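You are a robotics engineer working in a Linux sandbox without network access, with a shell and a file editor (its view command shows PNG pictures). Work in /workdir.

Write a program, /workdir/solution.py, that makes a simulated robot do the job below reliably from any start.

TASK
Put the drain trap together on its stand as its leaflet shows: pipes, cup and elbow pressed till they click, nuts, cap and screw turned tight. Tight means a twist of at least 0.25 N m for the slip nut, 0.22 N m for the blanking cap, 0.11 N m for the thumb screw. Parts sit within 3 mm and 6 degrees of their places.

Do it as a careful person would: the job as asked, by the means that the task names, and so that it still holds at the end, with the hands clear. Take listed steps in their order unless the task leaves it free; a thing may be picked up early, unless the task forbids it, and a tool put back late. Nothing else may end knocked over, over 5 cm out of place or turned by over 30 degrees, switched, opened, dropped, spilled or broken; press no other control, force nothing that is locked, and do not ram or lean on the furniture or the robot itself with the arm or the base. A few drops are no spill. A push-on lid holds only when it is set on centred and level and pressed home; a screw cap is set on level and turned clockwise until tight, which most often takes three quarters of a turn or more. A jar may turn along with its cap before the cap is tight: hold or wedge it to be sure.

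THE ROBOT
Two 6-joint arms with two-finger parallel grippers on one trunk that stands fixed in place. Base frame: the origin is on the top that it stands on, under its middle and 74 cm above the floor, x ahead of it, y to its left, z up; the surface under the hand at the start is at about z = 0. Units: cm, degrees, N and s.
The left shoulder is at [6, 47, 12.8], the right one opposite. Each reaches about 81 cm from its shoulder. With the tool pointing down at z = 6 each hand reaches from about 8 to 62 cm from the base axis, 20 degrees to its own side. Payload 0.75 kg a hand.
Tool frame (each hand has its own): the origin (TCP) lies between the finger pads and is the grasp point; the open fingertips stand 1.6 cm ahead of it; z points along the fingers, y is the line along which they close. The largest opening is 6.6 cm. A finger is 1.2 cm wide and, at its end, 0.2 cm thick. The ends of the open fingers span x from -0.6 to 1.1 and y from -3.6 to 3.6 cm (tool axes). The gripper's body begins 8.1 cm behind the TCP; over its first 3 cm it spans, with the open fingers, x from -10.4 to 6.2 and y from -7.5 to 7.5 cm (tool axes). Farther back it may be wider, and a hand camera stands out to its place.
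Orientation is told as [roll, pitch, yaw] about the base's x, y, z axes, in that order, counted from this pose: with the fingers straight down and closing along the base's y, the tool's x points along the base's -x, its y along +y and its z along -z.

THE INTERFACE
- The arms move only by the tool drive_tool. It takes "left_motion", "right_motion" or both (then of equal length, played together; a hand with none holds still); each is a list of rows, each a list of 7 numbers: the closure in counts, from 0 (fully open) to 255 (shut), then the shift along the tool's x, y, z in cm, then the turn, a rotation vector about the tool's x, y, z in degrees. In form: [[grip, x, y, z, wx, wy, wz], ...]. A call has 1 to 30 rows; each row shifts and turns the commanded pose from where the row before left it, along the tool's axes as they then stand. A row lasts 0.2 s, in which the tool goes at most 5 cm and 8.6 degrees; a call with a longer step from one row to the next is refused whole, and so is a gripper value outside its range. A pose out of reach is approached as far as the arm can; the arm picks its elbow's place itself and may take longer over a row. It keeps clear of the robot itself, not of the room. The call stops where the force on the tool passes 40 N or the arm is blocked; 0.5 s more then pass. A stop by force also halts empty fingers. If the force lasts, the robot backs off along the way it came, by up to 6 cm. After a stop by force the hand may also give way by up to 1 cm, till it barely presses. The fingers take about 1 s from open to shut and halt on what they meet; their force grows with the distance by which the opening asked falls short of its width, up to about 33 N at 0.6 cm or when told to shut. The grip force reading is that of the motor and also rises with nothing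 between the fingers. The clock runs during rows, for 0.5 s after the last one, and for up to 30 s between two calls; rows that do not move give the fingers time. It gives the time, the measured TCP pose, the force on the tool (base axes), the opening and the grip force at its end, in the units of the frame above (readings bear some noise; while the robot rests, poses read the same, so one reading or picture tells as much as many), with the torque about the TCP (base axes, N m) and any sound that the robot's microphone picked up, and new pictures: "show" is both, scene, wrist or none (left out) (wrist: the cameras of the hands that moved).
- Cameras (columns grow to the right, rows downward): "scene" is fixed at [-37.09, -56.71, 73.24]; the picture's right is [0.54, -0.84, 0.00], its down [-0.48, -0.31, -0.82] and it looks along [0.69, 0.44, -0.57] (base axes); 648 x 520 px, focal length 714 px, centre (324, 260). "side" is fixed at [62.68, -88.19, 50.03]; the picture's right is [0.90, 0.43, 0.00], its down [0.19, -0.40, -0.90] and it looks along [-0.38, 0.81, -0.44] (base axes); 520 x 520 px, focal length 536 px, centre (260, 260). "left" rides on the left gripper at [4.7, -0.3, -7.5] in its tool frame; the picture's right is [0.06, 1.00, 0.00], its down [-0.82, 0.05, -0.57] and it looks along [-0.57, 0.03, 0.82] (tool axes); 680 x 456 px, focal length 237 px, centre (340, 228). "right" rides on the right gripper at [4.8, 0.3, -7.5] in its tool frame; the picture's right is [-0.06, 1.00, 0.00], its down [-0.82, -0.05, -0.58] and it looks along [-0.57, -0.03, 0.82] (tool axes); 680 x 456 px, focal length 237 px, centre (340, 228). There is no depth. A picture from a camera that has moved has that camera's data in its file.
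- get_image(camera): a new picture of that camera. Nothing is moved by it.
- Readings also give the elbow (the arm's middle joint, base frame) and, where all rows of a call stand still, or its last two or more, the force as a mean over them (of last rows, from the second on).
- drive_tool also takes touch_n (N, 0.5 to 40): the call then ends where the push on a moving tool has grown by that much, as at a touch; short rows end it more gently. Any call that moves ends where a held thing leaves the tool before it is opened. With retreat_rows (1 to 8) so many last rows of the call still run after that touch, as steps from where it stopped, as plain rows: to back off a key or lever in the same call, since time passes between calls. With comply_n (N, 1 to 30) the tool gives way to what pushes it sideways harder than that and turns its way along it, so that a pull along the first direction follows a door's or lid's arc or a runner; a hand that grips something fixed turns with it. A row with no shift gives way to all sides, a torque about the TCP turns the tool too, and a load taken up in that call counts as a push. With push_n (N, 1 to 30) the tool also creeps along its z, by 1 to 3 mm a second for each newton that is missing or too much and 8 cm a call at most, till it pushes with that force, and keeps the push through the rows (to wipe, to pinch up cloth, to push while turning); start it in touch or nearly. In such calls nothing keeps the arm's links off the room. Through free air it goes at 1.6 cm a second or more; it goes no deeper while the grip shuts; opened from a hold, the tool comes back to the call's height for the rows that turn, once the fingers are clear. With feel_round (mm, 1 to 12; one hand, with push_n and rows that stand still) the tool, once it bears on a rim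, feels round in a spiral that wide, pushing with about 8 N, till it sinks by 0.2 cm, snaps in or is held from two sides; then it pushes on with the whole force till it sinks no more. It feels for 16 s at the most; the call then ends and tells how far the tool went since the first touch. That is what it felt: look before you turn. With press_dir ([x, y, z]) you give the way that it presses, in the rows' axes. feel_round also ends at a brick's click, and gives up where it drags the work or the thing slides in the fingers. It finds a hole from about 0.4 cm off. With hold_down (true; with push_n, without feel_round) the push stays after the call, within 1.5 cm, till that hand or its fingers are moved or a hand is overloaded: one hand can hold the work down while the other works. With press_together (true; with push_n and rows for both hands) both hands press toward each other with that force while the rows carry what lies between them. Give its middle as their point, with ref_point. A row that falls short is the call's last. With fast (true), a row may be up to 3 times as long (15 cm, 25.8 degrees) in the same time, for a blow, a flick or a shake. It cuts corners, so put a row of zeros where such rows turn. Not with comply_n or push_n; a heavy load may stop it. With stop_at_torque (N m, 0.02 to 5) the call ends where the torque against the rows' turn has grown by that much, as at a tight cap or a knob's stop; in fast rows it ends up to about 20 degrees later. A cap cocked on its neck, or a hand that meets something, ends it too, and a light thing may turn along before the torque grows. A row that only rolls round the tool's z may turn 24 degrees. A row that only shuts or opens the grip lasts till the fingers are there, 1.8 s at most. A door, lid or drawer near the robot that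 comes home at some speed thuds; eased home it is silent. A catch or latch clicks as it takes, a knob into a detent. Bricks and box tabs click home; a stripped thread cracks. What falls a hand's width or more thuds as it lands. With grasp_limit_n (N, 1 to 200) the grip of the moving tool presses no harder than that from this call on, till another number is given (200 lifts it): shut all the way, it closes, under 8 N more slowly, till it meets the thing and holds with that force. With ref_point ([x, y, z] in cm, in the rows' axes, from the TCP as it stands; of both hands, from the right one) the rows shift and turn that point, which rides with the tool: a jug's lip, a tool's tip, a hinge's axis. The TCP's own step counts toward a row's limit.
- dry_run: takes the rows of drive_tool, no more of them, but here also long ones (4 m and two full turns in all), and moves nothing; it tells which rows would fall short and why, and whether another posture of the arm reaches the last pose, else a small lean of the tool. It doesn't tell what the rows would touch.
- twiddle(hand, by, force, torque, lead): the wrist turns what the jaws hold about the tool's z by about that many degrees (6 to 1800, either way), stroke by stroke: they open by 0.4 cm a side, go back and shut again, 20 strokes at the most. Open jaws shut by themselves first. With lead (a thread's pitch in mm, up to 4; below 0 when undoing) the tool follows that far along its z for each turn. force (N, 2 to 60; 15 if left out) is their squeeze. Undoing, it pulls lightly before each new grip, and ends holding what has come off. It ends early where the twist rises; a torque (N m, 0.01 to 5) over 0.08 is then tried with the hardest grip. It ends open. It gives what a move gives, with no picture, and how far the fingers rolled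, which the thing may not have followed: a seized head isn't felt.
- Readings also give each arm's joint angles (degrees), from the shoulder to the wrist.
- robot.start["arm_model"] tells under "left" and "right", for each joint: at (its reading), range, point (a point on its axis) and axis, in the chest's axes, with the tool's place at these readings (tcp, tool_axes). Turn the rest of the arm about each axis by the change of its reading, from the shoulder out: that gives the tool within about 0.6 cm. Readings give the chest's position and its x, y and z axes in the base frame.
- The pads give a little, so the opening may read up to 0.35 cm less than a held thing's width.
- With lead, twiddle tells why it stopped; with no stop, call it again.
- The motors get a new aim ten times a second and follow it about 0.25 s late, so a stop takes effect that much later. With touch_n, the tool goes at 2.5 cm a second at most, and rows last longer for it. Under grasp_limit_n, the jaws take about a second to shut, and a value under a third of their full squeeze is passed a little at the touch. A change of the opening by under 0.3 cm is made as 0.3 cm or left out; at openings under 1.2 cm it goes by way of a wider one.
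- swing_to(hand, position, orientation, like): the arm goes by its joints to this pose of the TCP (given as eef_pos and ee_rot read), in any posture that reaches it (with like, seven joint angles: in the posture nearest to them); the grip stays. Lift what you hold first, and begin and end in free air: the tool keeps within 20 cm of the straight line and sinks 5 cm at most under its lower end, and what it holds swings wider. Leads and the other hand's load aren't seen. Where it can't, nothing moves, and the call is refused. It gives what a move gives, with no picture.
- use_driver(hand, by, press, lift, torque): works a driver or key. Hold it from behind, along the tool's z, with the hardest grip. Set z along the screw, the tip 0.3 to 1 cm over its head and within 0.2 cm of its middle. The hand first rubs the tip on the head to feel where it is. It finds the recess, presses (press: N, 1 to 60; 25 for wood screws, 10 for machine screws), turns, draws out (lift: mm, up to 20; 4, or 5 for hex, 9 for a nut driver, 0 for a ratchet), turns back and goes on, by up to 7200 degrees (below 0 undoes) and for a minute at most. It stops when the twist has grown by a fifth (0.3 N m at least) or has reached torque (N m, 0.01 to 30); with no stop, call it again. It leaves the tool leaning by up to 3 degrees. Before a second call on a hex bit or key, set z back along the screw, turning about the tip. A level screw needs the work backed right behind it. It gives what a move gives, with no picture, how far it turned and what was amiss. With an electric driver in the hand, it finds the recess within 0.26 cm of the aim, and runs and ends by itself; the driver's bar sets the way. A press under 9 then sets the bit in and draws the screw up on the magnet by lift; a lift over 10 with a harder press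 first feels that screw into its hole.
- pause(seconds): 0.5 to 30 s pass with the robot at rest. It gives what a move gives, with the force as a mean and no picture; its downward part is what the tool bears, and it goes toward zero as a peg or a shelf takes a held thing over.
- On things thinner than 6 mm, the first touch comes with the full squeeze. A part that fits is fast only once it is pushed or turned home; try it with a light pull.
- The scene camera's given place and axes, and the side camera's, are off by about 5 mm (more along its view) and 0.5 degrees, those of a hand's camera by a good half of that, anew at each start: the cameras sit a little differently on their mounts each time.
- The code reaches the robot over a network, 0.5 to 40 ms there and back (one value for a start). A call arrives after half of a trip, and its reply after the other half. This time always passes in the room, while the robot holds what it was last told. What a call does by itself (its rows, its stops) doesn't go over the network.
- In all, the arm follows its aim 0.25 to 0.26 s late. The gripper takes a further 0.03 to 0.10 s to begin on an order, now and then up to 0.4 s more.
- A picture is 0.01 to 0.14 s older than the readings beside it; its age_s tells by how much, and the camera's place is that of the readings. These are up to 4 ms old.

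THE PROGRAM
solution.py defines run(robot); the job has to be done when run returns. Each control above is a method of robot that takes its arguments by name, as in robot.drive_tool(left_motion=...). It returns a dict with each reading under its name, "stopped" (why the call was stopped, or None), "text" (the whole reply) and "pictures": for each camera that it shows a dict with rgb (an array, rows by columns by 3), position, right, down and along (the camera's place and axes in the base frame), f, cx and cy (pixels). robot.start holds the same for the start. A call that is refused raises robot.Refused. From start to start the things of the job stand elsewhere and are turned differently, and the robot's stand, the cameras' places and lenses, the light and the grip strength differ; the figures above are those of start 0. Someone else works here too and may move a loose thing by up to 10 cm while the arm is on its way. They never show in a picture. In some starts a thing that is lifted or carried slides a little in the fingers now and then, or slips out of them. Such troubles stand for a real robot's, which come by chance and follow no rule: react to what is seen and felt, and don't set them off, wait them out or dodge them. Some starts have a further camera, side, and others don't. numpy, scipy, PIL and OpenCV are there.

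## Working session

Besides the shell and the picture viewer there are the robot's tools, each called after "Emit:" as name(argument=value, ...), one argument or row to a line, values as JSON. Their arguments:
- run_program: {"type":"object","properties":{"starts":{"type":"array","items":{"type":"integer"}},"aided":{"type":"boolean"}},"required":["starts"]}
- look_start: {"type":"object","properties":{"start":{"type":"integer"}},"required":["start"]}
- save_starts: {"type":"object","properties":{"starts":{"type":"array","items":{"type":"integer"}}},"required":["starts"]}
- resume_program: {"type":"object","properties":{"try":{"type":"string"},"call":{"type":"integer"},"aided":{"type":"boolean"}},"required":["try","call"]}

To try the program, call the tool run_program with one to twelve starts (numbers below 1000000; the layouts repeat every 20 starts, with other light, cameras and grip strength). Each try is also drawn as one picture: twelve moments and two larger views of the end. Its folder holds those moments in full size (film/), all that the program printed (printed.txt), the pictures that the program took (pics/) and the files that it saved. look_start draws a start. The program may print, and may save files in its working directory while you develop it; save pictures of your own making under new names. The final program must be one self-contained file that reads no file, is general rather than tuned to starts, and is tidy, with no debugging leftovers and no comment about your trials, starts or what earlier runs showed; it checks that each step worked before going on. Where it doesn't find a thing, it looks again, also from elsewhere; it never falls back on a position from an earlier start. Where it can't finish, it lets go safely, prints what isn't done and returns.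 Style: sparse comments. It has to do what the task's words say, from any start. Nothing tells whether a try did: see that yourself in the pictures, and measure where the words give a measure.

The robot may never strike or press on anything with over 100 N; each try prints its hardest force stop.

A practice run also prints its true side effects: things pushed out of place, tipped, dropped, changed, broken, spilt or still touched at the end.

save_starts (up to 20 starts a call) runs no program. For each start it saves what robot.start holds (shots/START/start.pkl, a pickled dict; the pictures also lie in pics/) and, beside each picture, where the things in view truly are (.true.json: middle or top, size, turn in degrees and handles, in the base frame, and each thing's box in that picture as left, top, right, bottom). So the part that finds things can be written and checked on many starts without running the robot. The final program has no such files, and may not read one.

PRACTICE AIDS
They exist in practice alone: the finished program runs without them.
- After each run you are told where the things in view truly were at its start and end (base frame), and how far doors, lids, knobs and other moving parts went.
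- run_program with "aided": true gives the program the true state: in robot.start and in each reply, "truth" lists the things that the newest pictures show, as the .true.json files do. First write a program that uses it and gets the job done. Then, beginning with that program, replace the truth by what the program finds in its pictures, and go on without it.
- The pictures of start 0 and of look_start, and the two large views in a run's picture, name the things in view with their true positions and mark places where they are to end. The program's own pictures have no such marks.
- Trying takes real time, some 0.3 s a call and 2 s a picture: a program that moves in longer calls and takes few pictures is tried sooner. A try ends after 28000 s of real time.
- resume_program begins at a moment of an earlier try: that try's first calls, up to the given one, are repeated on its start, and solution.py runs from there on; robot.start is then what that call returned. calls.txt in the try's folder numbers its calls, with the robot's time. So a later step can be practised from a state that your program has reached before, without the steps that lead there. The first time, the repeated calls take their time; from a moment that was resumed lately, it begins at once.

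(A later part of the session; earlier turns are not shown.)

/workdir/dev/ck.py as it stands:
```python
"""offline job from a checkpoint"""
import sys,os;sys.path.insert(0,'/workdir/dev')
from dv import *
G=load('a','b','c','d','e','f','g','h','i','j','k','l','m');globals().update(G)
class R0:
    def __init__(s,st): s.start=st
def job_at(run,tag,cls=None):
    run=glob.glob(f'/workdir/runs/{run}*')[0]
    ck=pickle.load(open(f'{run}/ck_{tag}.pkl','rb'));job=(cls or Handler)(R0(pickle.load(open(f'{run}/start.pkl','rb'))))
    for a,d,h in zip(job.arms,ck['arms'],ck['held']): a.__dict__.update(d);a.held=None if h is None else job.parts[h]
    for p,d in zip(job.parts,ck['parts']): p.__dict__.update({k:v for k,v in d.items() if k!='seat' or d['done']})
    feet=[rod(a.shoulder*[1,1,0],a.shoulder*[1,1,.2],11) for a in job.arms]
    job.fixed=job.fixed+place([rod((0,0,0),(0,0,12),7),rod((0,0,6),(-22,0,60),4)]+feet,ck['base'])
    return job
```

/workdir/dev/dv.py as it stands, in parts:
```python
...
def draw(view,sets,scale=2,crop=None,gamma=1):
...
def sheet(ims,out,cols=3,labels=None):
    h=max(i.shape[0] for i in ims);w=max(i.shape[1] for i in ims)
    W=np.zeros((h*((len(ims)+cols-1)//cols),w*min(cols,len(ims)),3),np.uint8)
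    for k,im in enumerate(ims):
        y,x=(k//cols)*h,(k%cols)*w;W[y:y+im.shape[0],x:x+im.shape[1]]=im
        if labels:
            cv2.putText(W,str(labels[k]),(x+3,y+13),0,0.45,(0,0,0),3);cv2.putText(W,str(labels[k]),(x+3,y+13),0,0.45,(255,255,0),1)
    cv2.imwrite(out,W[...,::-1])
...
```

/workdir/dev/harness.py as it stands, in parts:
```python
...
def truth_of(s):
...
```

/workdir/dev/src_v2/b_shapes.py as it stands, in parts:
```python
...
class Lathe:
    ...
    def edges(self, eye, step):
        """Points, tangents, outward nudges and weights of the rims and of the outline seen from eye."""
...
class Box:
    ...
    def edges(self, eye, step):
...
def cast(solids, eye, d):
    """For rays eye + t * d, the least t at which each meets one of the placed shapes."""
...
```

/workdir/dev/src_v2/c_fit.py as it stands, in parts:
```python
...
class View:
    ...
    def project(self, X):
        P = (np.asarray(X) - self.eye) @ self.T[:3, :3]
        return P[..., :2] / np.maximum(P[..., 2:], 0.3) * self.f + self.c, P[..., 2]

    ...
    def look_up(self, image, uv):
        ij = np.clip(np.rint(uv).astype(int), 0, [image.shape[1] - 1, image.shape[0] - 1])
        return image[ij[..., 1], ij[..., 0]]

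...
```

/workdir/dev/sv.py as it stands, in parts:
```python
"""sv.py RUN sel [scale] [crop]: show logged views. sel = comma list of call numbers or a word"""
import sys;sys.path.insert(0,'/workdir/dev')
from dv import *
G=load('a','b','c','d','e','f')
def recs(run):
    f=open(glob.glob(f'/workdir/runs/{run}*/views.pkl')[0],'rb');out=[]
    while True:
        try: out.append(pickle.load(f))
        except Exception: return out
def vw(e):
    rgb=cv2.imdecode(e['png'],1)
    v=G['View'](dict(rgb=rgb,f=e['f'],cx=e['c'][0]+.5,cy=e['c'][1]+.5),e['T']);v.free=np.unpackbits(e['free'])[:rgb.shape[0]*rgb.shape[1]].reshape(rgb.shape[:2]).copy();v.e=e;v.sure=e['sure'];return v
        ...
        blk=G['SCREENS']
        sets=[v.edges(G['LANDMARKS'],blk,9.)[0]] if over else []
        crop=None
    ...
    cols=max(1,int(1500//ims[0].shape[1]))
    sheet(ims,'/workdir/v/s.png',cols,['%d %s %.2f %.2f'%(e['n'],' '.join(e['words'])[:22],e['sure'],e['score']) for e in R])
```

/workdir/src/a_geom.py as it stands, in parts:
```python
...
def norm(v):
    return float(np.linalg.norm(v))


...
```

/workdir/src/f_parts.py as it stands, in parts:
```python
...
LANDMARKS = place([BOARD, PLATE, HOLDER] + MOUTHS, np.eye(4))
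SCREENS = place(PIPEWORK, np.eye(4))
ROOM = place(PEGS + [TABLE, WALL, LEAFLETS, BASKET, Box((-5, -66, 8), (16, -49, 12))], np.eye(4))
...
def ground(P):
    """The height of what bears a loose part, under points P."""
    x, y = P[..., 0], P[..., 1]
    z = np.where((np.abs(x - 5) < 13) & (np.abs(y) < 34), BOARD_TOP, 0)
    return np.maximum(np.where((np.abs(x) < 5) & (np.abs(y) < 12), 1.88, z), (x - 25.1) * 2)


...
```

Emit:
run_program(
  starts=[0,1,2,3,4,5,6,7,8,9,10,11],
  aided=true,
)

```text
start 0: the program ran to its end; ended at 88 s after 53 calls; force stops 0; side effects: none; picture: runs/032_start0/film.png
truly, at the start (base frame, cm): pipe seal middle [23.8, 22.5, 2.1], turned -90.0 degrees; pipe seal middle [23.8, -33.5, 2.1], turned -90.0 degrees; branch washer middle [23.8, -25.5, 2.0], turned -90.0 degrees; waste gasket middle [23.8, 14.5, 2.0], turned -90.0 degrees; waste flange middle [32.3, 14.5, 1.7], turned -90.0 degrees; strainer dome middle [48.9, -24.4, 1.4], turned -94.0 degrees; long pipe middle [35.7, -2.6, 2.5], turned -34.0 degrees; short pipe middle [41.0, -20.2, 2.4], turned 111.0 degrees; slip nut middle [26.9, 29.7, 1.6], turned -83.0 degrees; slip nut middle [37.6, -43.5, 1.0], turned 170.0 degrees; outlet elbow middle [36.3, -31.3, 2.6], turned 111.0 degrees; blanking cap middle [47.3, 0.3, 1.0], turned 134.0 degrees; waste cup middle [51.1, 24.2, 3.2], turned -47.0 degrees; thumb screw middle [41.5, 5.9, 1.8], turned 85.0 degrees; trap stand middle [27.3, -5.5, 5.9], turned -90.0 degrees; trap parts board middle [32.3, -5.5, 1.1], turned -90.0 degrees
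truly, at the end (base frame, cm): pipe seal middle [23.8, 22.5, 2.1], turned -90.0 degrees; pipe seal middle [23.8, -33.5, 2.1], turned -90.0 degrees; branch washer middle [23.8, -25.5, 2.0], turned -90.0 degrees; waste gasket middle [23.8, 14.5, 2.0], turned -90.0 degrees; waste flange middle [32.3, 14.5, 1.7], turned -90.0 degrees; strainer dome middle [48.9, -24.4, 1.4], turned -94.0 degrees; long pipe middle [35.7, -2.6, 2.5], turned -34.0 degrees; short pipe middle [41.0, -20.2, 2.4], turned 111.0 degrees; slip nut middle [26.9, 29.7, 1.6], turned -83.0 degrees; slip nut middle [37.6, -43.5, 1.0], turned 170.0 degrees; outlet elbow middle [36.3, -31.3, 2.6], turned 111.0 degrees; blanking cap middle [47.3, 0.3, 1.0], turned 134.0 degrees; waste cup middle [51.1, 24.2, 3.2], turned -47.0 degrees; thumb screw middle [41.5, 5.9, 1.8], turned 85.0 degrees; yellow t-shirt middle [31.9, -60.7, 3.7], its own corners (two of the hem, then the upper outer ends) [[32.3, -68.6, 0.6], [31.5, -61.4, 0.6], [41.7, -55.8, 0.6], [24.2, -66.2, 0.6]], the middle of its top edge [34.2, -52.3, 1.0], 21% lying open; washing basket middle [32.8, -61.0, 4.0], turned 0.0 degrees

start 1: the program ran to its end; ended at 83 s after 53 calls; force stops 0; side effects: none; picture: runs/032_start1/film.png
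truly, at the start (base frame, cm): pipe seal middle [28.8, 22.5, 2.1], turned -90.0 degrees; pipe seal middle [28.8, -33.5, 2.1], turned -90.0 degrees; branch washer middle [28.8, -25.5, 2.0], turned -90.0 degrees; waste gasket middle [28.8, 14.5, 2.0], turned -90.0 degrees; waste flange middle [44.6, 0.2, 1.7], turned -168.0 degrees; strainer dome middle [37.2, -20.4, 2.8], turned 83.0 degrees; long pipe middle [53.8, 8.9, 1.5], turned -93.0 degrees; short pipe middle [52.5, -15.2, 1.9], turned 0.0 degrees; slip nut middle [39.5, 26.4, 1.9], turned 143.0 degrees; slip nut middle [49.0, -31.9, 1.9], turned 40.0 degrees; outlet elbow middle [44.7, -41.1, 2.1], turned -172.0 degrees; blanking cap middle [49.6, -21.6, 1.9], turned 12.0 degrees; waste cup middle [53.4, 26.9, 2.4], turned -110.0 degrees; thumb screw middle [36.2, 9.3, 1.8], turned 138.0 degrees; trap stand middle [32.3, -5.5, 5.9], turned -90.0 degrees; trap parts board middle [37.3, -5.5, 1.1], turned -90.0 degrees
truly, at the end (base frame, cm): pipe seal middle [28.8, 22.5, 2.1], turned -90.0 degrees; pipe seal middle [28.8, -33.5, 2.1], turned -90.0 degrees; branch washer middle [28.8, -25.5, 2.0], turned -90.0 degrees; waste gasket middle [28.8, 14.5, 2.0], turned -90.0 degrees; waste flange middle [44.6, 0.2, 1.7], turned -168.0 degrees; strainer dome middle [37.2, -20.4, 2.8], turned 83.0 degrees; long pipe middle [53.8, 8.9, 1.5], turned -93.0 degrees; short pipe middle [52.5, -15.2, 1.9], turned 0.0 degrees; slip nut middle [39.5, 26.4, 1.9], turned 143.0 degrees; slip nut middle [49.0, -31.9, 1.9], turned 40.0 degrees; outlet elbow middle [44.7, -41.1, 2.1], turned -172.0 degrees; blanking cap middle [49.6, -21.6, 1.9], turned 12.0 degrees; waste cup middle [53.4, 26.9, 2.4], turned -110.0 degrees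; thumb screw middle [36.2, 9.3, 1.8], turned 138.0 degrees; yellow t-shirt middle [36.9, -60.7, 3.7], its own corners (two of the hem, then the upper outer ends) [[37.3, -68.6, 0.6], [36.5, -61.4, 0.6], [46.7, -55.8, 0.6], [29.2, -66.2, 0.6]], the middle of its top edge [39.2, -52.3, 1.0], 21% lying open; washing basket middle [37.8, -61.0, 4.0], turned 0.0 degrees

start 2: the program ran to its end; ended at 89 s after 53 calls; force stops 0; side effects: none; picture: runs/032_start2/film.png
truly, at the start (base frame, cm): pipe seal middle [28.8, 22.5, 2.1], turned -90.0 degrees; pipe seal middle [28.8, -33.5, 2.1], turned -90.0 degrees; branch washer middle [28.8, -25.5, 2.0], turned -90.0 degrees; waste gasket middle [28.8, 14.5, 2.0], turned -90.0 degrees; waste flange middle [44.7, 7.5, 1.7], turned 83.0 degrees; strainer dome middle [47.5, -19.9, 2.8], turned 32.0 degrees; long pipe middle [51.9, 9.9, 2.1], turned 0.0 degrees; short pipe middle [49.0, -27.2, 2.4], turned -11.0 degrees; slip nut middle [42.4, 29.6, 1.6], turned -178.0 degrees; slip nut middle [35.9, -44.5, 1.0], turned 10.0 degrees; outlet elbow middle [44.4, -34.1, 2.6], turned 21.0 degrees; blanking cap middle [52.0, -3.3, 1.4], turned -158.0 degrees; waste cup middle [37.7, 16.0, 3.0], turned 167.0 degrees; thumb screw middle [40.2, -4.2, 1.8], turned -163.0 degrees; trap stand middle [32.3, -5.5, 5.9], turned -90.0 degrees; trap parts board middle [37.3, -5.5, 1.1], turned -90.0 degrees
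truly, at the end (base frame, cm): pipe seal middle [28.8, 22.5, 2.1], turned -90.0 degrees; pipe seal middle [28.8, -33.5, 2.1], turned -90.0 degrees; branch washer middle [28.8, -25.5, 2.0], turned -90.0 degrees; waste gasket middle [28.8, 14.5, 2.0], turned -90.0 degrees; waste flange middle [44.7, 7.5, 1.7], turned 83.0 degrees; strainer dome middle [47.5, -19.9, 2.8], turned 32.0 degrees; long pipe middle [51.9, 9.9, 2.1], turned 0.0 degrees; short pipe middle [49.0, -27.2, 2.4], turned -11.0 degrees; slip nut middle [42.4, 29.6, 1.6], turned -178.0 degrees; slip nut middle [35.9, -44.5, 1.0], turned 10.0 degrees; outlet elbow middle [44.4, -34.1, 2.6], turned 21.0 degrees; blanking cap middle [52.0, -3.3, 1.4], turned -158.0 degrees; waste cup middle [37.7, 16.0, 3.0], turned 167.0 degrees; thumb screw middle [40.2, -4.2, 1.8], turned -163.0 degrees; yellow t-shirt middle [36.9, -60.7, 3.7], its own corners (two of the hem, then the upper outer ends) [[37.3, -68.6, 0.6], [36.5, -61.4, 0.6], [46.7, -55.8, 0.6], [29.2, -66.2, 0.6]], the middle of its top edge [39.2, -52.3, 1.0], 21% lying open; washing basket middle [37.8, -61.0, 4.0], turned 0.0 degrees

start 3: the program ran to its end; ended at 84 s after 53 calls; force stops 0; side effects: none; picture: runs/032_start3/film.png
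truly, at the start (base frame, cm): pipe seal middle [28.8, 22.5, 2.1], turned -90.0 degrees; pipe seal middle [28.8, -33.5, 2.1], turned -90.0 degrees; branch washer middle [28.8, -25.5, 2.0], turned -90.0 degrees; waste gasket middle [28.8, 14.5, 2.0], turned -90.0 degrees; waste flange middle [52.2, -1.9, 1.2], turned 18.0 degrees; strainer dome middle [49.1, 5.2, 2.8], turned -95.0 degrees; long pipe middle [53.4, 11.2, 1.6], turned 16.0 degrees; short pipe middle [43.6, -9.3, 2.4], turned 176.0 degrees; slip nut middle [51.1, 23.1, 1.7], turned 142.0 degrees; slip nut middle [35.7, -35.3, 1.9], turned -51.0 degrees; outlet elbow middle [46.3, -37.4, 2.6], turned 86.0 degrees; blanking cap middle [34.7, -26.2, 1.9], turned 29.0 degrees; waste cup middle [35.1, 34.8, 2.1], turned 153.0 degrees; thumb screw middle [54.0, -13.0, 0.9], turned 103.0 degrees; trap stand middle [32.3, -5.5, 5.9], turned -90.0 degrees; trap parts board middle [37.3, -5.5, 1.1], turned -90.0 degrees
truly, at the end (base frame, cm): pipe seal middle [28.8, 22.5, 2.1], turned -90.0 degrees; pipe seal middle [28.8, -33.5, 2.1], turned -90.0 degrees; branch washer middle [28.8, -25.5, 2.0], turned -90.0 degrees; waste gasket middle [28.8, 14.5, 2.0], turned -90.0 degrees; waste flange middle [52.2, -1.9, 1.2], turned 18.0 degrees; strainer dome middle [49.1, 5.2, 2.8], turned -95.0 degrees; long pipe middle [55.1, 11.7, 1.6], turned 15.0 degrees; short pipe middle [43.6, -9.3, 2.4], turned 176.0 degrees; slip nut middle [51.1, 23.1, 1.7], turned 142.0 degrees; slip nut middle [35.7, -35.3, 1.9], turned -51.0 degrees; outlet elbow middle [46.3, -37.4, 2.6], turned 86.0 degrees; blanking cap middle [34.7, -26.2, 1.9], turned 29.0 degrees; waste cup middle [35.1, 34.8, 2.1], turned 153.0 degrees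; thumb screw middle [54.0, -13.0, 0.9], turned 103.0 degrees; yellow t-shirt middle [36.9, -60.7, 3.7], its own corners (two of the hem, then the upper outer ends) [[37.3, -68.6, 0.6], [36.5, -61.4, 0.6], [46.7, -55.8, 0.6], [29.2, -66.2, 0.6]], the middle of its top edge [39.2, -52.3, 1.0], 21% lying open; washing basket middle [37.8, -61.0, 4.0], turned 0.0 degrees

start 4: the program ran to its end; ended at 89 s after 53 calls; force stops 0; side effects: none; picture: runs/032_start4/film.png
truly, at the start (base frame, cm): pipe seal middle [28.8, 22.5, 2.1], turned -90.0 degrees; pipe seal middle [28.8, -33.5, 2.1], turned -90.0 degrees; branch washer middle [28.8, -25.5, 2.0], turned -90.0 degrees; waste gasket middle [28.8, 14.5, 2.0], turned -90.0 degrees; waste flange middle [37.3, 12.1, 1.7], turned 139.0 degrees; strainer dome middle [53.4, -8.7, 1.4], turned -98.0 degrees; long pipe middle [55.8, 7.8, 1.5], turned 14.0 degrees; short pipe middle [52.2, -26.9, 2.1], turned 0.0 degrees; slip nut middle [26.7, 29.0, 1.8], turned -179.0 degrees; slip nut middle [38.0, -40.8, 1.6], turned 95.0 degrees; outlet elbow middle [47.0, -37.3, 2.6], turned 46.0 degrees; blanking cap middle [46.6, -18.7, 1.9], turned -159.0 degrees; waste cup middle [36.0, 21.2, 3.0], turned 10.0 degrees; thumb screw middle [47.5, 1.3, 1.8], turned 153.0 degrees; trap stand middle [32.3, -5.5, 5.9], turned -90.0 degrees; trap parts board middle [37.3, -5.5, 1.1], turned -90.0 degrees
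truly, at the end (base frame, cm): pipe seal middle [28.8, 22.5, 2.1], turned -90.0 degrees; pipe seal middle [28.8, -33.5, 2.1], turned -90.0 degrees; branch washer middle [28.8, -25.5, 2.0], turned -90.0 degrees; waste gasket middle [28.8, 14.5, 2.0], turned -90.0 degrees; waste flange middle [37.3, 12.1, 1.7], turned 139.0 degrees; strainer dome middle [53.4, -8.7, 1.4], turned -98.0 degrees; long pipe middle [55.8, 7.8, 1.5], turned 14.0 degrees; short pipe middle [52.2, -26.9, 2.1], turned 0.0 degrees; slip nut middle [26.7, 29.0, 1.8], turned -179.0 degrees; slip nut middle [38.0, -40.8, 1.6], turned 95.0 degrees; outlet elbow middle [47.0, -37.3, 2.6], turned 46.0 degrees; blanking cap middle [46.6, -18.7, 1.9], turned -159.0 degrees; waste cup middle [36.0, 21.2, 3.0], turned 10.0 degrees; thumb screw middle [47.5, 1.3, 1.8], turned 153.0 degrees; yellow t-shirt middle [36.9, -60.7, 3.7], its own corners (two of the hem, then the upper outer ends) [[37.3, -68.6, 0.6], [36.5, -61.4, 0.6], [46.7, -55.8, 0.6], [29.2, -66.2, 0.6]], the middle of its top edge [39.2, -52.3, 1.0], 21% lying open; washing basket middle [37.8, -61.0, 4.0], turned 0.0 degrees

start 5: the program ran to its end; ended at 89 s after 53 calls; force stops 0; side effects: none; picture: runs/032_start5/film.png
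truly, at the start (base frame, cm): pipe seal middle [28.8, 27.5, 2.1], turned -90.0 degrees; pipe seal middle [28.8, -28.5, 2.1], turned -90.0 degrees; branch washer middle [28.8, -20.5, 2.0], turned -90.0 degrees; waste gasket middle [28.8, 19.5, 2.0], turned -90.0 degrees; waste flange middle [51.1, -4.9, 1.4], turned 178.0 degrees; strainer dome middle [53.8, -17.0, 1.9], turned 14.0 degrees; long pipe middle [35.4, 18.8, 2.4], turned 165.0 degrees; short pipe middle [44.6, -14.3, 2.4], turned -101.0 degrees; slip nut middle [42.7, 29.9, 1.9], turned 100.0 degrees; slip nut middle [37.3, -28.5, 1.9], turned -90.0 degrees; outlet elbow middle [49.0, -34.4, 2.5], turned -114.0 degrees; blanking cap middle [47.8, -20.7, 1.9], turned 140.0 degrees; waste cup middle [53.5, 31.8, 2.3], turned -179.0 degrees; thumb screw middle [53.9, 3.4, 0.9], turned 166.0 degrees; trap stand middle [32.3, -0.5, 5.9], turned -90.0 degrees; trap parts board middle [37.3, -0.5, 1.1], turned -90.0 degrees
truly, at the end (base frame, cm): pipe seal middle [28.8, 27.5, 2.1], turned -90.0 degrees; pipe seal middle [28.8, -28.5, 2.1], turned -90.0 degrees; branch washer middle [28.8, -20.5, 2.0], turned -90.0 degrees; waste gasket middle [28.8, 19.5, 2.0], turned -90.0 degrees; waste flange middle [51.1, -4.9, 1.4], turned 178.0 degrees; strainer dome middle [53.8, -17.0, 1.9], turned 14.0 degrees; long pipe middle [35.4, 18.8, 2.4], turned 165.0 degrees; short pipe middle [44.6, -14.3, 2.4], turned -101.0 degrees; slip nut middle [42.7, 29.9, 1.9], turned 100.0 degrees; slip nut middle [37.3, -28.5, 1.9], turned -90.0 degrees; outlet elbow middle [49.0, -34.4, 2.5], turned -114.0 degrees; blanking cap middle [47.8, -20.7, 1.9], turned 140.0 degrees; waste cup middle [53.5, 31.8, 2.3], turned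 -179.0 degrees; thumb screw middle [53.9, 3.4, 0.9], turned 166.0 degrees; yellow t-shirt middle [36.9, -55.7, 3.7], its own corners (two of the hem, then the upper outer ends) [[37.3, -63.6, 0.6], [36.5, -56.4, 0.6], [46.7, -50.8, 0.6], [29.2, -61.2, 0.6]], the middle of its top edge [39.2, -47.3, 1.0], 21% lying open; washing basket middle [37.8, -56.0, 4.0], turned 0.0 degrees

start 6: the program ran to its end; ended at 87 s after 54 calls; force stops 0; side effects: none; picture: runs/032_start6/film.png
truly, at the start (base frame, cm): pipe seal middle [28.8, 32.5, 2.1], turned -90.0 degrees; pipe seal middle [28.8, -23.5, 2.1], turned -90.0 degrees; branch washer middle [28.8, -15.5, 2.0], turned -90.0 degrees; waste gasket middle [28.8, 24.5, 2.0], turned -90.0 degrees; waste flange middle [36.4, 21.4, 1.7], turned -85.0 degrees; strainer dome middle [43.0, -11.1, 2.8], turned 32.0 degrees; long pipe middle [47.4, 11.8, 2.4], turned -177.0 degrees; short pipe middle [43.1, 2.3, 2.5], turned -146.0 degrees; slip nut middle [31.7, 45.5, 1.0], turned -87.0 degrees; slip nut middle [34.5, -33.6, 1.0], turned -167.0 degrees; outlet elbow middle [53.1, -22.8, 1.9], turned 59.0 degrees; blanking cap middle [51.3, -9.8, 1.5], turned -127.0 degrees; waste cup middle [44.0, 48.1, 2.1], turned -170.0 degrees; thumb screw middle [43.3, 18.8, 1.8], turned -139.0 degrees; yellow t-shirt middle [36.9, -50.7, 3.7], its own corners (two of the hem, then the upper outer ends) [[37.3, -58.6, 0.6], [36.5, -51.4, 0.6], [46.7, -45.8, 0.6], [29.2, -56.2, 0.6]], the middle of its top edge [39.2, -42.3, 1.0], 21% lying open; washing basket middle [37.8, -51.0, 4.0], turned 0.0 degrees
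truly, at the end (base frame, cm): pipe seal middle [28.8, 32.5, 2.1], turned -90.0 degrees; pipe seal middle [28.8, -23.5, 2.1], turned -90.0 degrees; branch washer middle [28.8, -15.5, 2.0], turned -90.0 degrees; waste gasket middle [28.8, 24.5, 2.0], turned -90.0 degrees; waste flange middle [36.4, 21.4, 1.7], turned -85.0 degrees; strainer dome middle [43.0, -11.1, 2.8], turned 32.0 degrees; long pipe middle [47.4, 11.8, 2.4], turned -177.0 degrees; short pipe middle [43.1, 2.3, 2.5], turned -146.0 degrees; slip nut middle [31.7, 45.5, 1.0], turned -87.0 degrees; slip nut middle [34.5, -33.6, 1.0], turned -167.0 degrees; outlet elbow middle [53.1, -22.8, 1.9], turned 59.0 degrees; blanking cap middle [51.3, -9.8, 1.5], turned -127.0 degrees; waste cup middle [44.0, 48.1, 2.1], turned -170.0 degrees; thumb screw middle [43.3, 18.8, 1.8], turned -139.0 degrees; yellow t-shirt middle [36.9, -50.7, 3.7], its own corners (two of the hem, then the upper outer ends) [[37.3, -58.6, 0.6], [36.5, -51.4, 0.6], [46.7, -45.8, 0.6], [29.2, -56.2, 0.6]], the middle of its top edge [39.2, -42.3, 1.0], 21% lying open; washing basket middle [37.8, -51.0, 4.0], turned 0.0 degrees

start 7: the program ran to its end; ended at 90 s after 53 calls; force stops 0; side effects: none; picture: runs/032_start7/film.png
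truly, at the start (base frame, cm): pipe seal middle [28.8, 22.5, 2.1], turned -90.0 degrees; pipe seal middle [28.8, -33.5, 2.1], turned -90.0 degrees; branch washer middle [28.8, -25.5, 2.0], turned -90.0 degrees; waste gasket middle [28.8, 14.5, 2.0], turned -90.0 degrees; waste flange middle [43.3, -4.4, 1.7], turned -171.0 degrees; strainer dome middle [44.8, -18.3, 2.8], turned 19.0 degrees; long pipe middle [53.3, 6.4, 2.4], turned -180.0 degrees; short pipe middle [43.8, 4.1, 2.4], turned 128.0 degrees; slip nut middle [33.2, 31.7, 1.0], turned -68.0 degrees; slip nut middle [42.3, -34.3, 1.9], turned 93.0 degrees; outlet elbow middle [53.8, -34.3, 1.7], turned -81.0 degrees; blanking cap middle [53.2, -25.6, 1.0], turned -178.0 degrees; waste cup middle [48.1, 19.3, 3.0], turned -54.0 degrees; thumb screw middle [53.0, -10.6, 0.9], turned 35.0 degrees; trap stand middle [32.3, -5.5, 5.9], turned -90.0 degrees; trap parts board middle [37.3, -5.5, 1.1], turned -90.0 degrees
truly, at the end (base frame, cm): pipe seal middle [28.8, 22.5, 2.1], turned -90.0 degrees; pipe seal middle [28.8, -33.5, 2.1], turned -90.0 degrees; branch washer middle [28.8, -25.5, 2.0], turned -90.0 degrees; waste gasket middle [28.8, 14.5, 2.0], turned -90.0 degrees; waste flange middle [43.3, -4.4, 1.7], turned -171.0 degrees; strainer dome middle [44.8, -18.3, 2.8], turned 19.0 degrees; long pipe middle [53.3, 6.4, 2.4], turned -180.0 degrees; short pipe middle [43.8, 4.1, 2.4], turned 128.0 degrees; slip nut middle [33.2, 31.7, 1.0], turned -68.0 degrees; slip nut middle [42.3, -34.3, 1.9], turned 93.0 degrees; outlet elbow middle [53.8, -34.3, 1.7], turned -81.0 degrees; blanking cap middle [53.2, -25.6, 1.0], turned -178.0 degrees; waste cup middle [48.1, 19.3, 3.0], turned -54.0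 degrees; thumb screw middle [53.0, -10.6, 0.9], turned 35.0 degrees; yellow t-shirt middle [36.9, -60.7, 3.7], its own corners (two of the hem, then the upper outer ends) [[37.3, -68.6, 0.6], [36.5, -61.4, 0.6], [46.7, -55.8, 0.6], [29.2, -66.2, 0.6]], the middle of its top edge [39.2, -52.3, 1.0], 21% lying open; washing basket middle [37.8, -61.0, 4.0], turned 0.0 degrees

start 8: the program ran to its end; ended at 89 s after 53 calls; force stops 0; side effects: none; picture: runs/032_start8/film.png
truly, at the start (base frame, cm): pipe seal middle [28.8, 22.5, 2.1], turned -90.0 degrees; pipe seal middle [28.8, -33.5, 2.1], turned -90.0 degrees; branch washer middle [28.8, -25.5, 2.0], turned -90.0 degrees; waste gasket middle [28.8, 14.5, 2.0], turned -90.0 degrees; waste flange middle [47.6, -13.3, 1.7], turned 148.0 degrees; strainer dome middle [41.9, 6.4, 2.8], turned 126.0 degrees; long pipe middle [43.7, -0.3, 2.4], turned -157.0 degrees; short pipe middle [54.0, -4.7, 1.6], turned -44.0 degrees; slip nut middle [36.1, 26.0, 1.9], turned -25.0 degrees; slip nut middle [39.8, -30.7, 1.9], turned -169.0 degrees; outlet elbow middle [35.7, -42.3, 1.7], turned -136.0 degrees; blanking cap middle [34.9, -21.8, 1.9], turned 40.0 degrees; waste cup middle [47.3, 35.7, 2.1], turned 145.0 degrees; thumb screw middle [55.8, -28.9, 0.9], turned 176.0 degrees; trap stand middle [32.3, -5.5, 5.9], turned -90.0 degrees; trap parts board middle [37.3, -5.5, 1.1], turned -90.0 degrees
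truly, at the end (base frame, cm): pipe seal middle [28.8, 22.5, 2.1], turned -90.0 degrees; pipe seal middle [28.8, -33.5, 2.1], turned -90.0 degrees; branch washer middle [28.8, -25.5, 2.0], turned -90.0 degrees; waste gasket middle [28.8, 14.5, 2.0], turned -90.0 degrees; waste flange middle [47.6, -13.3, 1.7], turned 148.0 degrees; strainer dome middle [41.9, 6.4, 2.8], turned 126.0 degrees; long pipe middle [43.7, -0.3, 2.4], turned -157.0 degrees; short pipe middle [54.0, -4.7, 1.6], turned -44.0 degrees; slip nut middle [36.1, 26.0, 1.9], turned -25.0 degrees; slip nut middle [39.8, -30.7, 1.9], turned -169.0 degrees; outlet elbow middle [35.7, -42.3, 1.7], turned -136.0 degrees; blanking cap middle [34.9, -21.8, 1.9], turned 40.0 degrees; waste cup middle [47.3, 35.7, 2.1], turned 145.0 degrees; thumb screw middle [55.8, -28.9, 0.9], turned 176.0 degrees; yellow t-shirt middle [36.9, -60.7, 3.7], its own corners (two of the hem, then the upper outer ends) [[37.3, -68.6, 0.6], [36.5, -61.4, 0.6], [46.7, -55.8, 0.6], [29.2, -66.2, 0.6]], the middle of its top edge [39.2, -52.3, 1.0], 21% lying open; washing basket middle [37.8, -61.0, 4.0], turned 0.0 degrees

start 9: the program ran to its end; ended at 83 s after 53 calls; force stops 0; side effects: none; picture: runs/032_start9/film.png
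truly, at the start (base frame, cm): pipe seal middle [28.8, 22.5, 2.1], turned -90.0 degrees; pipe seal middle [28.8, -33.5, 2.1], turned -90.0 degrees; branch washer middle [28.8, -25.5, 2.0], turned -90.0 degrees; waste gasket middle [28.8, 14.5, 2.0], turned -90.0 degrees; waste flange middle [45.5, 6.0, 1.7], turned 20.0 degrees; strainer dome middle [49.0, -16.5, 2.8], turned 101.0 degrees; long pipe middle [53.4, -7.2, 1.5], turned -70.0 degrees; short pipe middle [43.8, -28.6, 2.4], turned -176.0 degrees; slip nut middle [35.1, 28.2, 1.9], turned 103.0 degrees; slip nut middle [39.4, -38.3, 1.9], turned 154.0 degrees; outlet elbow middle [47.2, -36.9, 2.6], turned -147.0 degrees; blanking cap middle [51.9, -25.9, 1.4], turned -80.0 degrees; waste cup middle [48.9, 31.1, 2.3], turned -2.0 degrees; thumb screw middle [46.0, 12.2, 1.8], turned -139.0 degrees; trap stand middle [32.3, -5.5, 5.9], turned -90.0 degrees; trap parts board middle [37.3, -5.5, 1.1], turned -90.0 degrees
truly, at the end (base frame, cm): pipe seal middle [28.8, 22.5, 2.1], turned -90.0 degrees; pipe seal middle [28.8, -33.5, 2.1], turned -90.0 degrees; branch washer middle [28.8, -25.5, 2.0], turned -90.0 degrees; waste gasket middle [28.8, 14.5, 2.0], turned -90.0 degrees; waste flange middle [45.5, 6.0, 1.7], turned 20.0 degrees; strainer dome middle [49.0, -16.5, 2.8], turned 101.0 degrees; long pipe middle [53.4, -7.2, 1.5], turned -70.0 degrees; short pipe middle [43.8, -28.6, 2.4], turned -176.0 degrees; slip nut middle [35.1, 28.2, 1.9], turned 103.0 degrees; slip nut middle [39.4, -38.3, 1.9], turned 154.0 degrees; outlet elbow middle [47.2, -36.9, 2.6], turned -147.0 degrees; blanking cap middle [51.9, -25.9, 1.4], turned -80.0 degrees; waste cup middle [48.9, 31.1, 2.3], turned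 -2.0 degrees; thumb screw middle [46.0, 12.2, 1.8], turned -139.0 degrees; yellow t-shirt middle [36.9, -60.7, 3.7], its own corners (two of the hem, then the upper outer ends) [[37.3, -68.6, 0.6], [36.5, -61.4, 0.6], [46.7, -55.8, 0.6], [29.2, -66.2, 0.6]], the middle of its top edge [39.2, -52.3, 1.0], 21% lying open; washing basket middle [37.8, -61.0, 4.0], turned 0.0 degrees

start 10: the program ran to its end; ended at 87 s after 54 calls; force stops 0; side effects: none; picture: runs/032_start10/film.png
truly, at the start (base frame, cm): pipe seal middle [28.8, 32.5, 2.1], turned -90.0 degrees; pipe seal middle [28.8, -23.5, 2.1], turned -90.0 degrees; branch washer middle [28.8, -15.5, 2.0], turned -90.0 degrees; waste gasket middle [28.8, 24.5, 2.0], turned -90.0 degrees; waste flange middle [37.3, 24.5, 1.7], turned -90.0 degrees; strainer dome middle [52.2, 9.2, 1.9], turned 101.0 degrees; long pipe middle [40.9, 8.8, 2.4], turned 153.0 degrees; short pipe middle [49.0, -9.5, 2.4], turned 56.0 degrees; slip nut middle [30.4, 45.3, 1.0], turned 117.0 degrees; slip nut middle [40.0, -33.6, 1.0], turned -137.0 degrees; outlet elbow middle [50.6, -32.3, 1.7], turned -46.0 degrees; blanking cap middle [51.0, -16.0, 1.6], turned -4.0 degrees; waste cup middle [45.7, 41.0, 2.3], turned -175.0 degrees; thumb screw middle [52.7, 24.7, 0.9], turned -109.0 degrees; yellow t-shirt middle [36.9, -50.7, 3.7], its own corners (two of the hem, then the upper outer ends) [[37.3, -58.6, 0.6], [36.5, -51.4, 0.6], [46.7, -45.8, 0.6], [29.2, -56.2, 0.6]], the middle of its top edge [39.2, -42.3, 1.0], 21% lying open; washing basket middle [37.8, -51.0, 4.0], turned 0.0 degrees
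truly, at the end (base frame, cm): pipe seal middle [28.8, 32.5, 2.1], turned -90.0 degrees; pipe seal middle [28.8, -23.5, 2.1], turned -90.0 degrees; branch washer middle [28.8, -15.5, 2.0], turned -90.0 degrees; waste gasket middle [28.8, 24.5, 2.0], turned -90.0 degrees; waste flange middle [37.3, 24.5, 1.7], turned -90.0 degrees; strainer dome middle [52.2, 9.2, 1.9], turned 101.0 degrees; long pipe middle [40.9, 8.8, 2.4], turned 153.0 degrees; short pipe middle [49.0, -9.5, 2.4], turned 56.0 degrees; slip nut middle [30.4, 45.3, 1.0], turned 117.0 degrees; slip nut middle [40.0, -33.6, 1.0], turned -137.0 degrees; outlet elbow middle [50.6, -32.3, 1.7], turned -46.0 degrees; blanking cap middle [51.0, -16.0, 1.6], turned -4.0 degrees; waste cup middle [45.7, 41.0, 2.3], turned -175.0 degrees; thumb screw middle [52.7, 24.7, 0.9], turned -109.0 degrees; yellow t-shirt middle [36.9, -50.7, 3.7], its own corners (two of the hem, then the upper outer ends) [[37.3, -58.6, 0.6], [36.5, -51.4, 0.6], [46.7, -45.8, 0.6], [29.2, -56.2, 0.6]], the middle of its top edge [39.2, -42.3, 1.0], 21% lying open; washing basket middle [37.8, -51.0, 4.0], turned 0.0 degrees

start 11: the program ran to its end; ended at 79 s after 53 calls; force stops 0; side effects: none; picture: runs/032_start11/film.png
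truly, at the start (base frame, cm): pipe seal middle [23.8, 22.5, 2.1], turned -90.0 degrees; pipe seal middle [23.8, -33.5, 2.1], turned -90.0 degrees; branch washer middle [23.8, -25.5, 2.0], turned -90.0 degrees; waste gasket middle [23.8, 14.5, 2.0], turned -90.0 degrees; waste flange middle [45.8, 8.6, 1.5], turned -3.0 degrees; strainer dome middle [48.3, -4.8, 1.9], turned 104.0 degrees; long pipe middle [48.0, 0.8, 1.6], turned -7.0 degrees; short pipe middle [33.6, -23.7, 2.4], turned 153.0 degrees; slip nut middle [32.5, 34.8, 1.0], turned 28.0 degrees; slip nut middle [31.1, -40.1, 1.8], turned 104.0 degrees; outlet elbow middle [38.4, -36.7, 2.6], turned 41.0 degrees; blanking cap middle [47.4, -19.3, 1.0], turned 46.0 degrees; waste cup middle [43.8, 17.4, 3.0], turned 95.0 degrees; thumb screw middle [49.0, -13.2, 0.9], turned -19.0 degrees; trap stand middle [27.3, -5.5, 5.9], turned -90.0 degrees; trap parts board middle [32.3, -5.5, 1.1], turned -90.0 degrees
truly, at the end (base frame, cm): pipe seal middle [23.8, 22.5, 2.1], turned -90.0 degrees; pipe seal middle [23.8, -33.5, 2.1], turned -90.0 degrees; branch washer middle [23.8, -25.5, 2.0], turned -90.0 degrees; waste gasket middle [23.8, 14.5, 2.0], turned -90.0 degrees; waste flange middle [45.8, 8.6, 1.5], turned -3.0 degrees; strainer dome middle [48.3, -4.8, 1.9], turned 104.0 degrees; long pipe middle [48.0, 0.8, 1.6], turned -7.0 degrees; short pipe middle [33.6, -23.7, 2.4], turned 153.0 degrees; slip nut middle [32.5, 34.8, 1.0], turned 28.0 degrees; slip nut middle [31.1, -40.1, 1.8], turned 104.0 degrees; outlet elbow middle [38.4, -36.7, 2.6], turned 41.0 degrees; blanking cap middle [47.4, -19.3, 1.0], turned 46.0 degrees; waste cup middle [43.8, 17.4, 3.0], turned 95.0 degrees; thumb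 screw middle [49.0, -13.2, 0.9], turned -19.0 degrees; yellow t-shirt middle [31.9, -60.7, 3.7], its own corners (two of the hem, then the upper outer ends) [[32.3, -68.6, 0.6], [31.5, -61.4, 0.6], [41.7, -55.8, 0.6], [24.2, -66.2, 0.6]], the middle of its top edge [34.2, -52.3, 1.0], 21% lying open; washing basket middle [32.8, -61.0, 4.0], turned 0.0 degrees
```

```bash
cd /workdir; for s in 0 1 2 3 4 5 6 7 8 9 10 11; do grep -o "sure [0-9.]*" runs/032_start$s/log.txt | cut -c7- | tr '\n' ' '; echo; done; python3 - <<'EOF'
import sys;sys.path.insert(0,'/workdir/dev')
from sv import *
R=recs('032_start6/../032_start6')
ims=[];
for e in R[:12]:
    v=vw(e);ims.append(draw(v,[v.edges(G['LANDMARKS'],G['SCREENS'],9.)[0]],.55))
sheet(ims,'/workdir/v/s.png',4,['%d %.2f'%(e['n'],e['sure']) for e in R])
EOF
```

```text
.58 .66 .65 .76 .00 .00 .64 .78 .76 .83 .00 .00 .68 .83 .85 .67 .62 .73 .61 .58 .00 .57 
.66 .63 .76 .77 .71 .00 .65 .70 .67 .72 .00 .00 .57 .00 .70 .69 .68 .63 .00 .72 .00 .00 
.57 .64 .69 .75 .00 .00 .61 .66 .79 .77 .00 .00 .65 .62 .64 .61 .64 .61 .60 .68 .62 .60 
.69 .66 .72 .70 .70 .00 .67 .73 .63 .74 .82 .00 .66 .66 .69 .60 .64 .59 .76 .71 .67 .68 
.61 .61 .71 .73 .68 .00 .64 .74 .69 .68 .00 .00 .71 .68 .77 .65 .66 .75 .00 .70 .00 .00 
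.60 .64 .70 .74 .72 .00 .64 .68 .71 .69 .00 .00 .00 .67 .00 .00 .68 .69 .66 .71 .00 .00 
.70 .75 .80 .80 .00 .00 .68 .70 .74 .71 .79 .00 .00 .66 .70 .72 .69 .64 .70 .70 .81 .00 
.66 .75 .70 .76 .00 .00 .62 .69 .80 .80 .00 .00 .00 .00 .86 .63 .64 .62 .59 .58 .00 .00 
.66 .74 .71 .78 .00 .00 .62 .75 .75 .76 .00 .00 .65 .60 .00 .67 .64 .69 .50 .65 .65 .70 
.63 .65 .77 .86 .71 .00 .58 .70 .64 .62 .00 .00 .53 .62 .70 .62 .69 .69 .65 .65 .00 .62 
.65 .67 .72 .82 .00 .00 .62 .63 .62 .67 .78 .00 .63 .53 .67 .52 .70 .56 .82 .00 .00 .00 
.67 .69 .71 .72 .00 .00 .69 .62 .79 .74 .00 .00 .75 .67 .71 .63 .63 .51 .59 .55 .00 .00 
```

View /workdir/v/s.png

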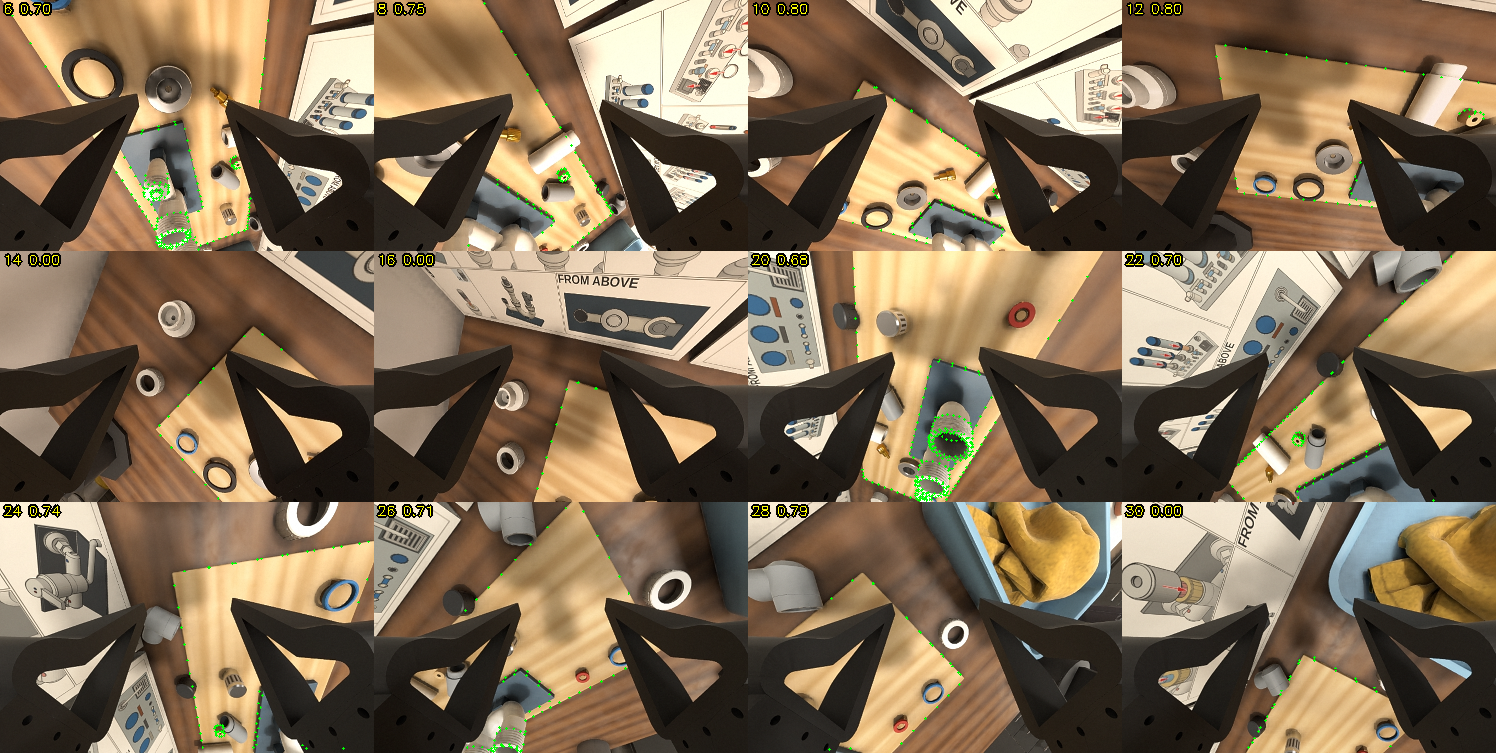

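```bash
cd /workdir; cat > src/i_find.py.new <<'EOF'
EOF
rm src/i_find.py.new; cat > dev/d1.py <<'EOF'
import sys;sys.path.insert(0,'/workdir/dev')
from sv import *
globals().update(G)
def tint(view):
    rgb=np.log(cv2.GaussianBlur(view.rgb,(0,0),.8).astype(np.float32)+6)
    return np.dstack([rgb[...,0]-rgb[...,2],rgb[...,1]-(rgb[...,0]+rgb[...,2])/2,rgb.mean(2)])
xs,ys=np.arange(-16,27,.4),np.arange(-50,54,.4)
XY=np.stack(np.meshgrid(xs,ys,indexing='ij'),-1).reshape(-1,2)
ims=[]
for s in map(int,sys.argv[1:]):
    R=recs(f'032_start{s}/../032_start{s}')[:12];V=[vw(e) for e in R]
    P=np.c_[XY,ground(XY)+.8];vals=[];W=[];cols=[]
    for v in V:
        t=tint(v);uv,d=v.project(P);ok=(v.look_up(v.free,uv)>0)&(d>3)
        k=np.flatnonzero(ok);ok[k]=cast(LANDMARKS+SCREENS+ROOM,v.eye,P[k]-v.eye)>1
        c=v.look_up(t,uv);cols.append(c);W.append(ok/np.maximum(np.linalg.norm(P-v.eye,axis=1),20)**2*400)
    cols=np.array(cols);W=np.array(W);onb=np.abs(P[:,2]-1.7)<.1
    for a in (slice(0,6),slice(6,12)):
        m=np.median(cols[a][(W[a]>0)&onb],0);mt=np.median(cols[a][(W[a]>0)&(P[:,2]<.9)],0);print(s,m,mt)
        cols[a,:,0]/=m[0];cols[a,:,1]-=m[1];cols[a,:,2]-=m[2]
    odd=np.maximum(np.clip((.75-cols[...,0])/.3,0,1),np.clip((cols[...,0]-1.35)/.4,0,1)*np.clip((cols[...,1]+.0)/.1,0,1))
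    vote=(odd*W).sum(0)/(W.sum(0)+.1)
    im=np.dstack([vote,vote,np.clip(W.sum(0)/4,0,1)*.6]).reshape(len(xs),len(ys),3)
    im=cv2.resize((im*255).astype(np.uint8),None,fx=2.8,fy=2.8)
    for t in truth_of(s)[0]:
        cv2.circle(im,(int((t['centre'][1]-ys[0])*7+1),int((t['centre'][0]-xs[0])*7+1)),2,(255,0,0),-1)
    ims.append(im)
sheet(ims,'/workdir/v/s.png',2,sys.argv[1:])
EOF
python3 dev/d1.py 0 1 3 4 5 6 9 10
```

```text
0 [0.453 0.052 5.092] [ 0.531 -0.018  4.437]
0 [0.492 0.051 5.212] [ 0.534 -0.026  4.619]
1 [0.336 0.048 5.26 ] [ 0.372 -0.018  4.581]
1 [0.405 0.047 5.019] [ 0.417 -0.02   4.421]
3 [0.41  0.063 5.241] [ 0.492 -0.014  4.621]
3 [0.468 0.057 5.179] [ 0.539 -0.02   4.584]
4 [0.483 0.076 5.027] [0.536 0.005 4.372]
4 [0.499 0.07  5.028] [ 0.507 -0.005  4.416]
5 [0.554 0.069 5.036] [ 0.614 -0.002  4.388]
5 [0.619 0.064 4.969] [ 0.633 -0.012  4.424]
6 [0.567 0.078 5.228] [ 0.668 -0.001  4.556]
6 [0.542 0.08  5.166] [0.581 0.007 4.582]
9 [0.46  0.074 5.204] [0.52  0.002 4.599]
9 [0.48  0.074 5.111] [0.496 0.    4.567]
10 [0.336 0.048 5.26 ] [ 0.372 -0.018  4.581]
10 [0.405 0.047 5.019] [ 0.417 -0.02   4.421]
```

```bash
cd /workdir; sed -i "s|f=open(glob.glob(f'/workdir/runs/{run}\*/views.pkl')\[0\],'rb')|f=open(sorted(glob.glob(f'/workdir/runs/{run}*/views.pkl'),key=len)[0],'rb')|" dev/sv.py; sed -i "s|run=glob.glob(f'/workdir/runs/{run}\*')\[0\]|run=sorted(glob.glob(f'/workdir/runs/{run}*'),key=len)[0]|" dev/ck.py; python3 dev/d1.py 0 1 3 4 5 6 9 10 >/dev/null
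```

```text
(no output)
```

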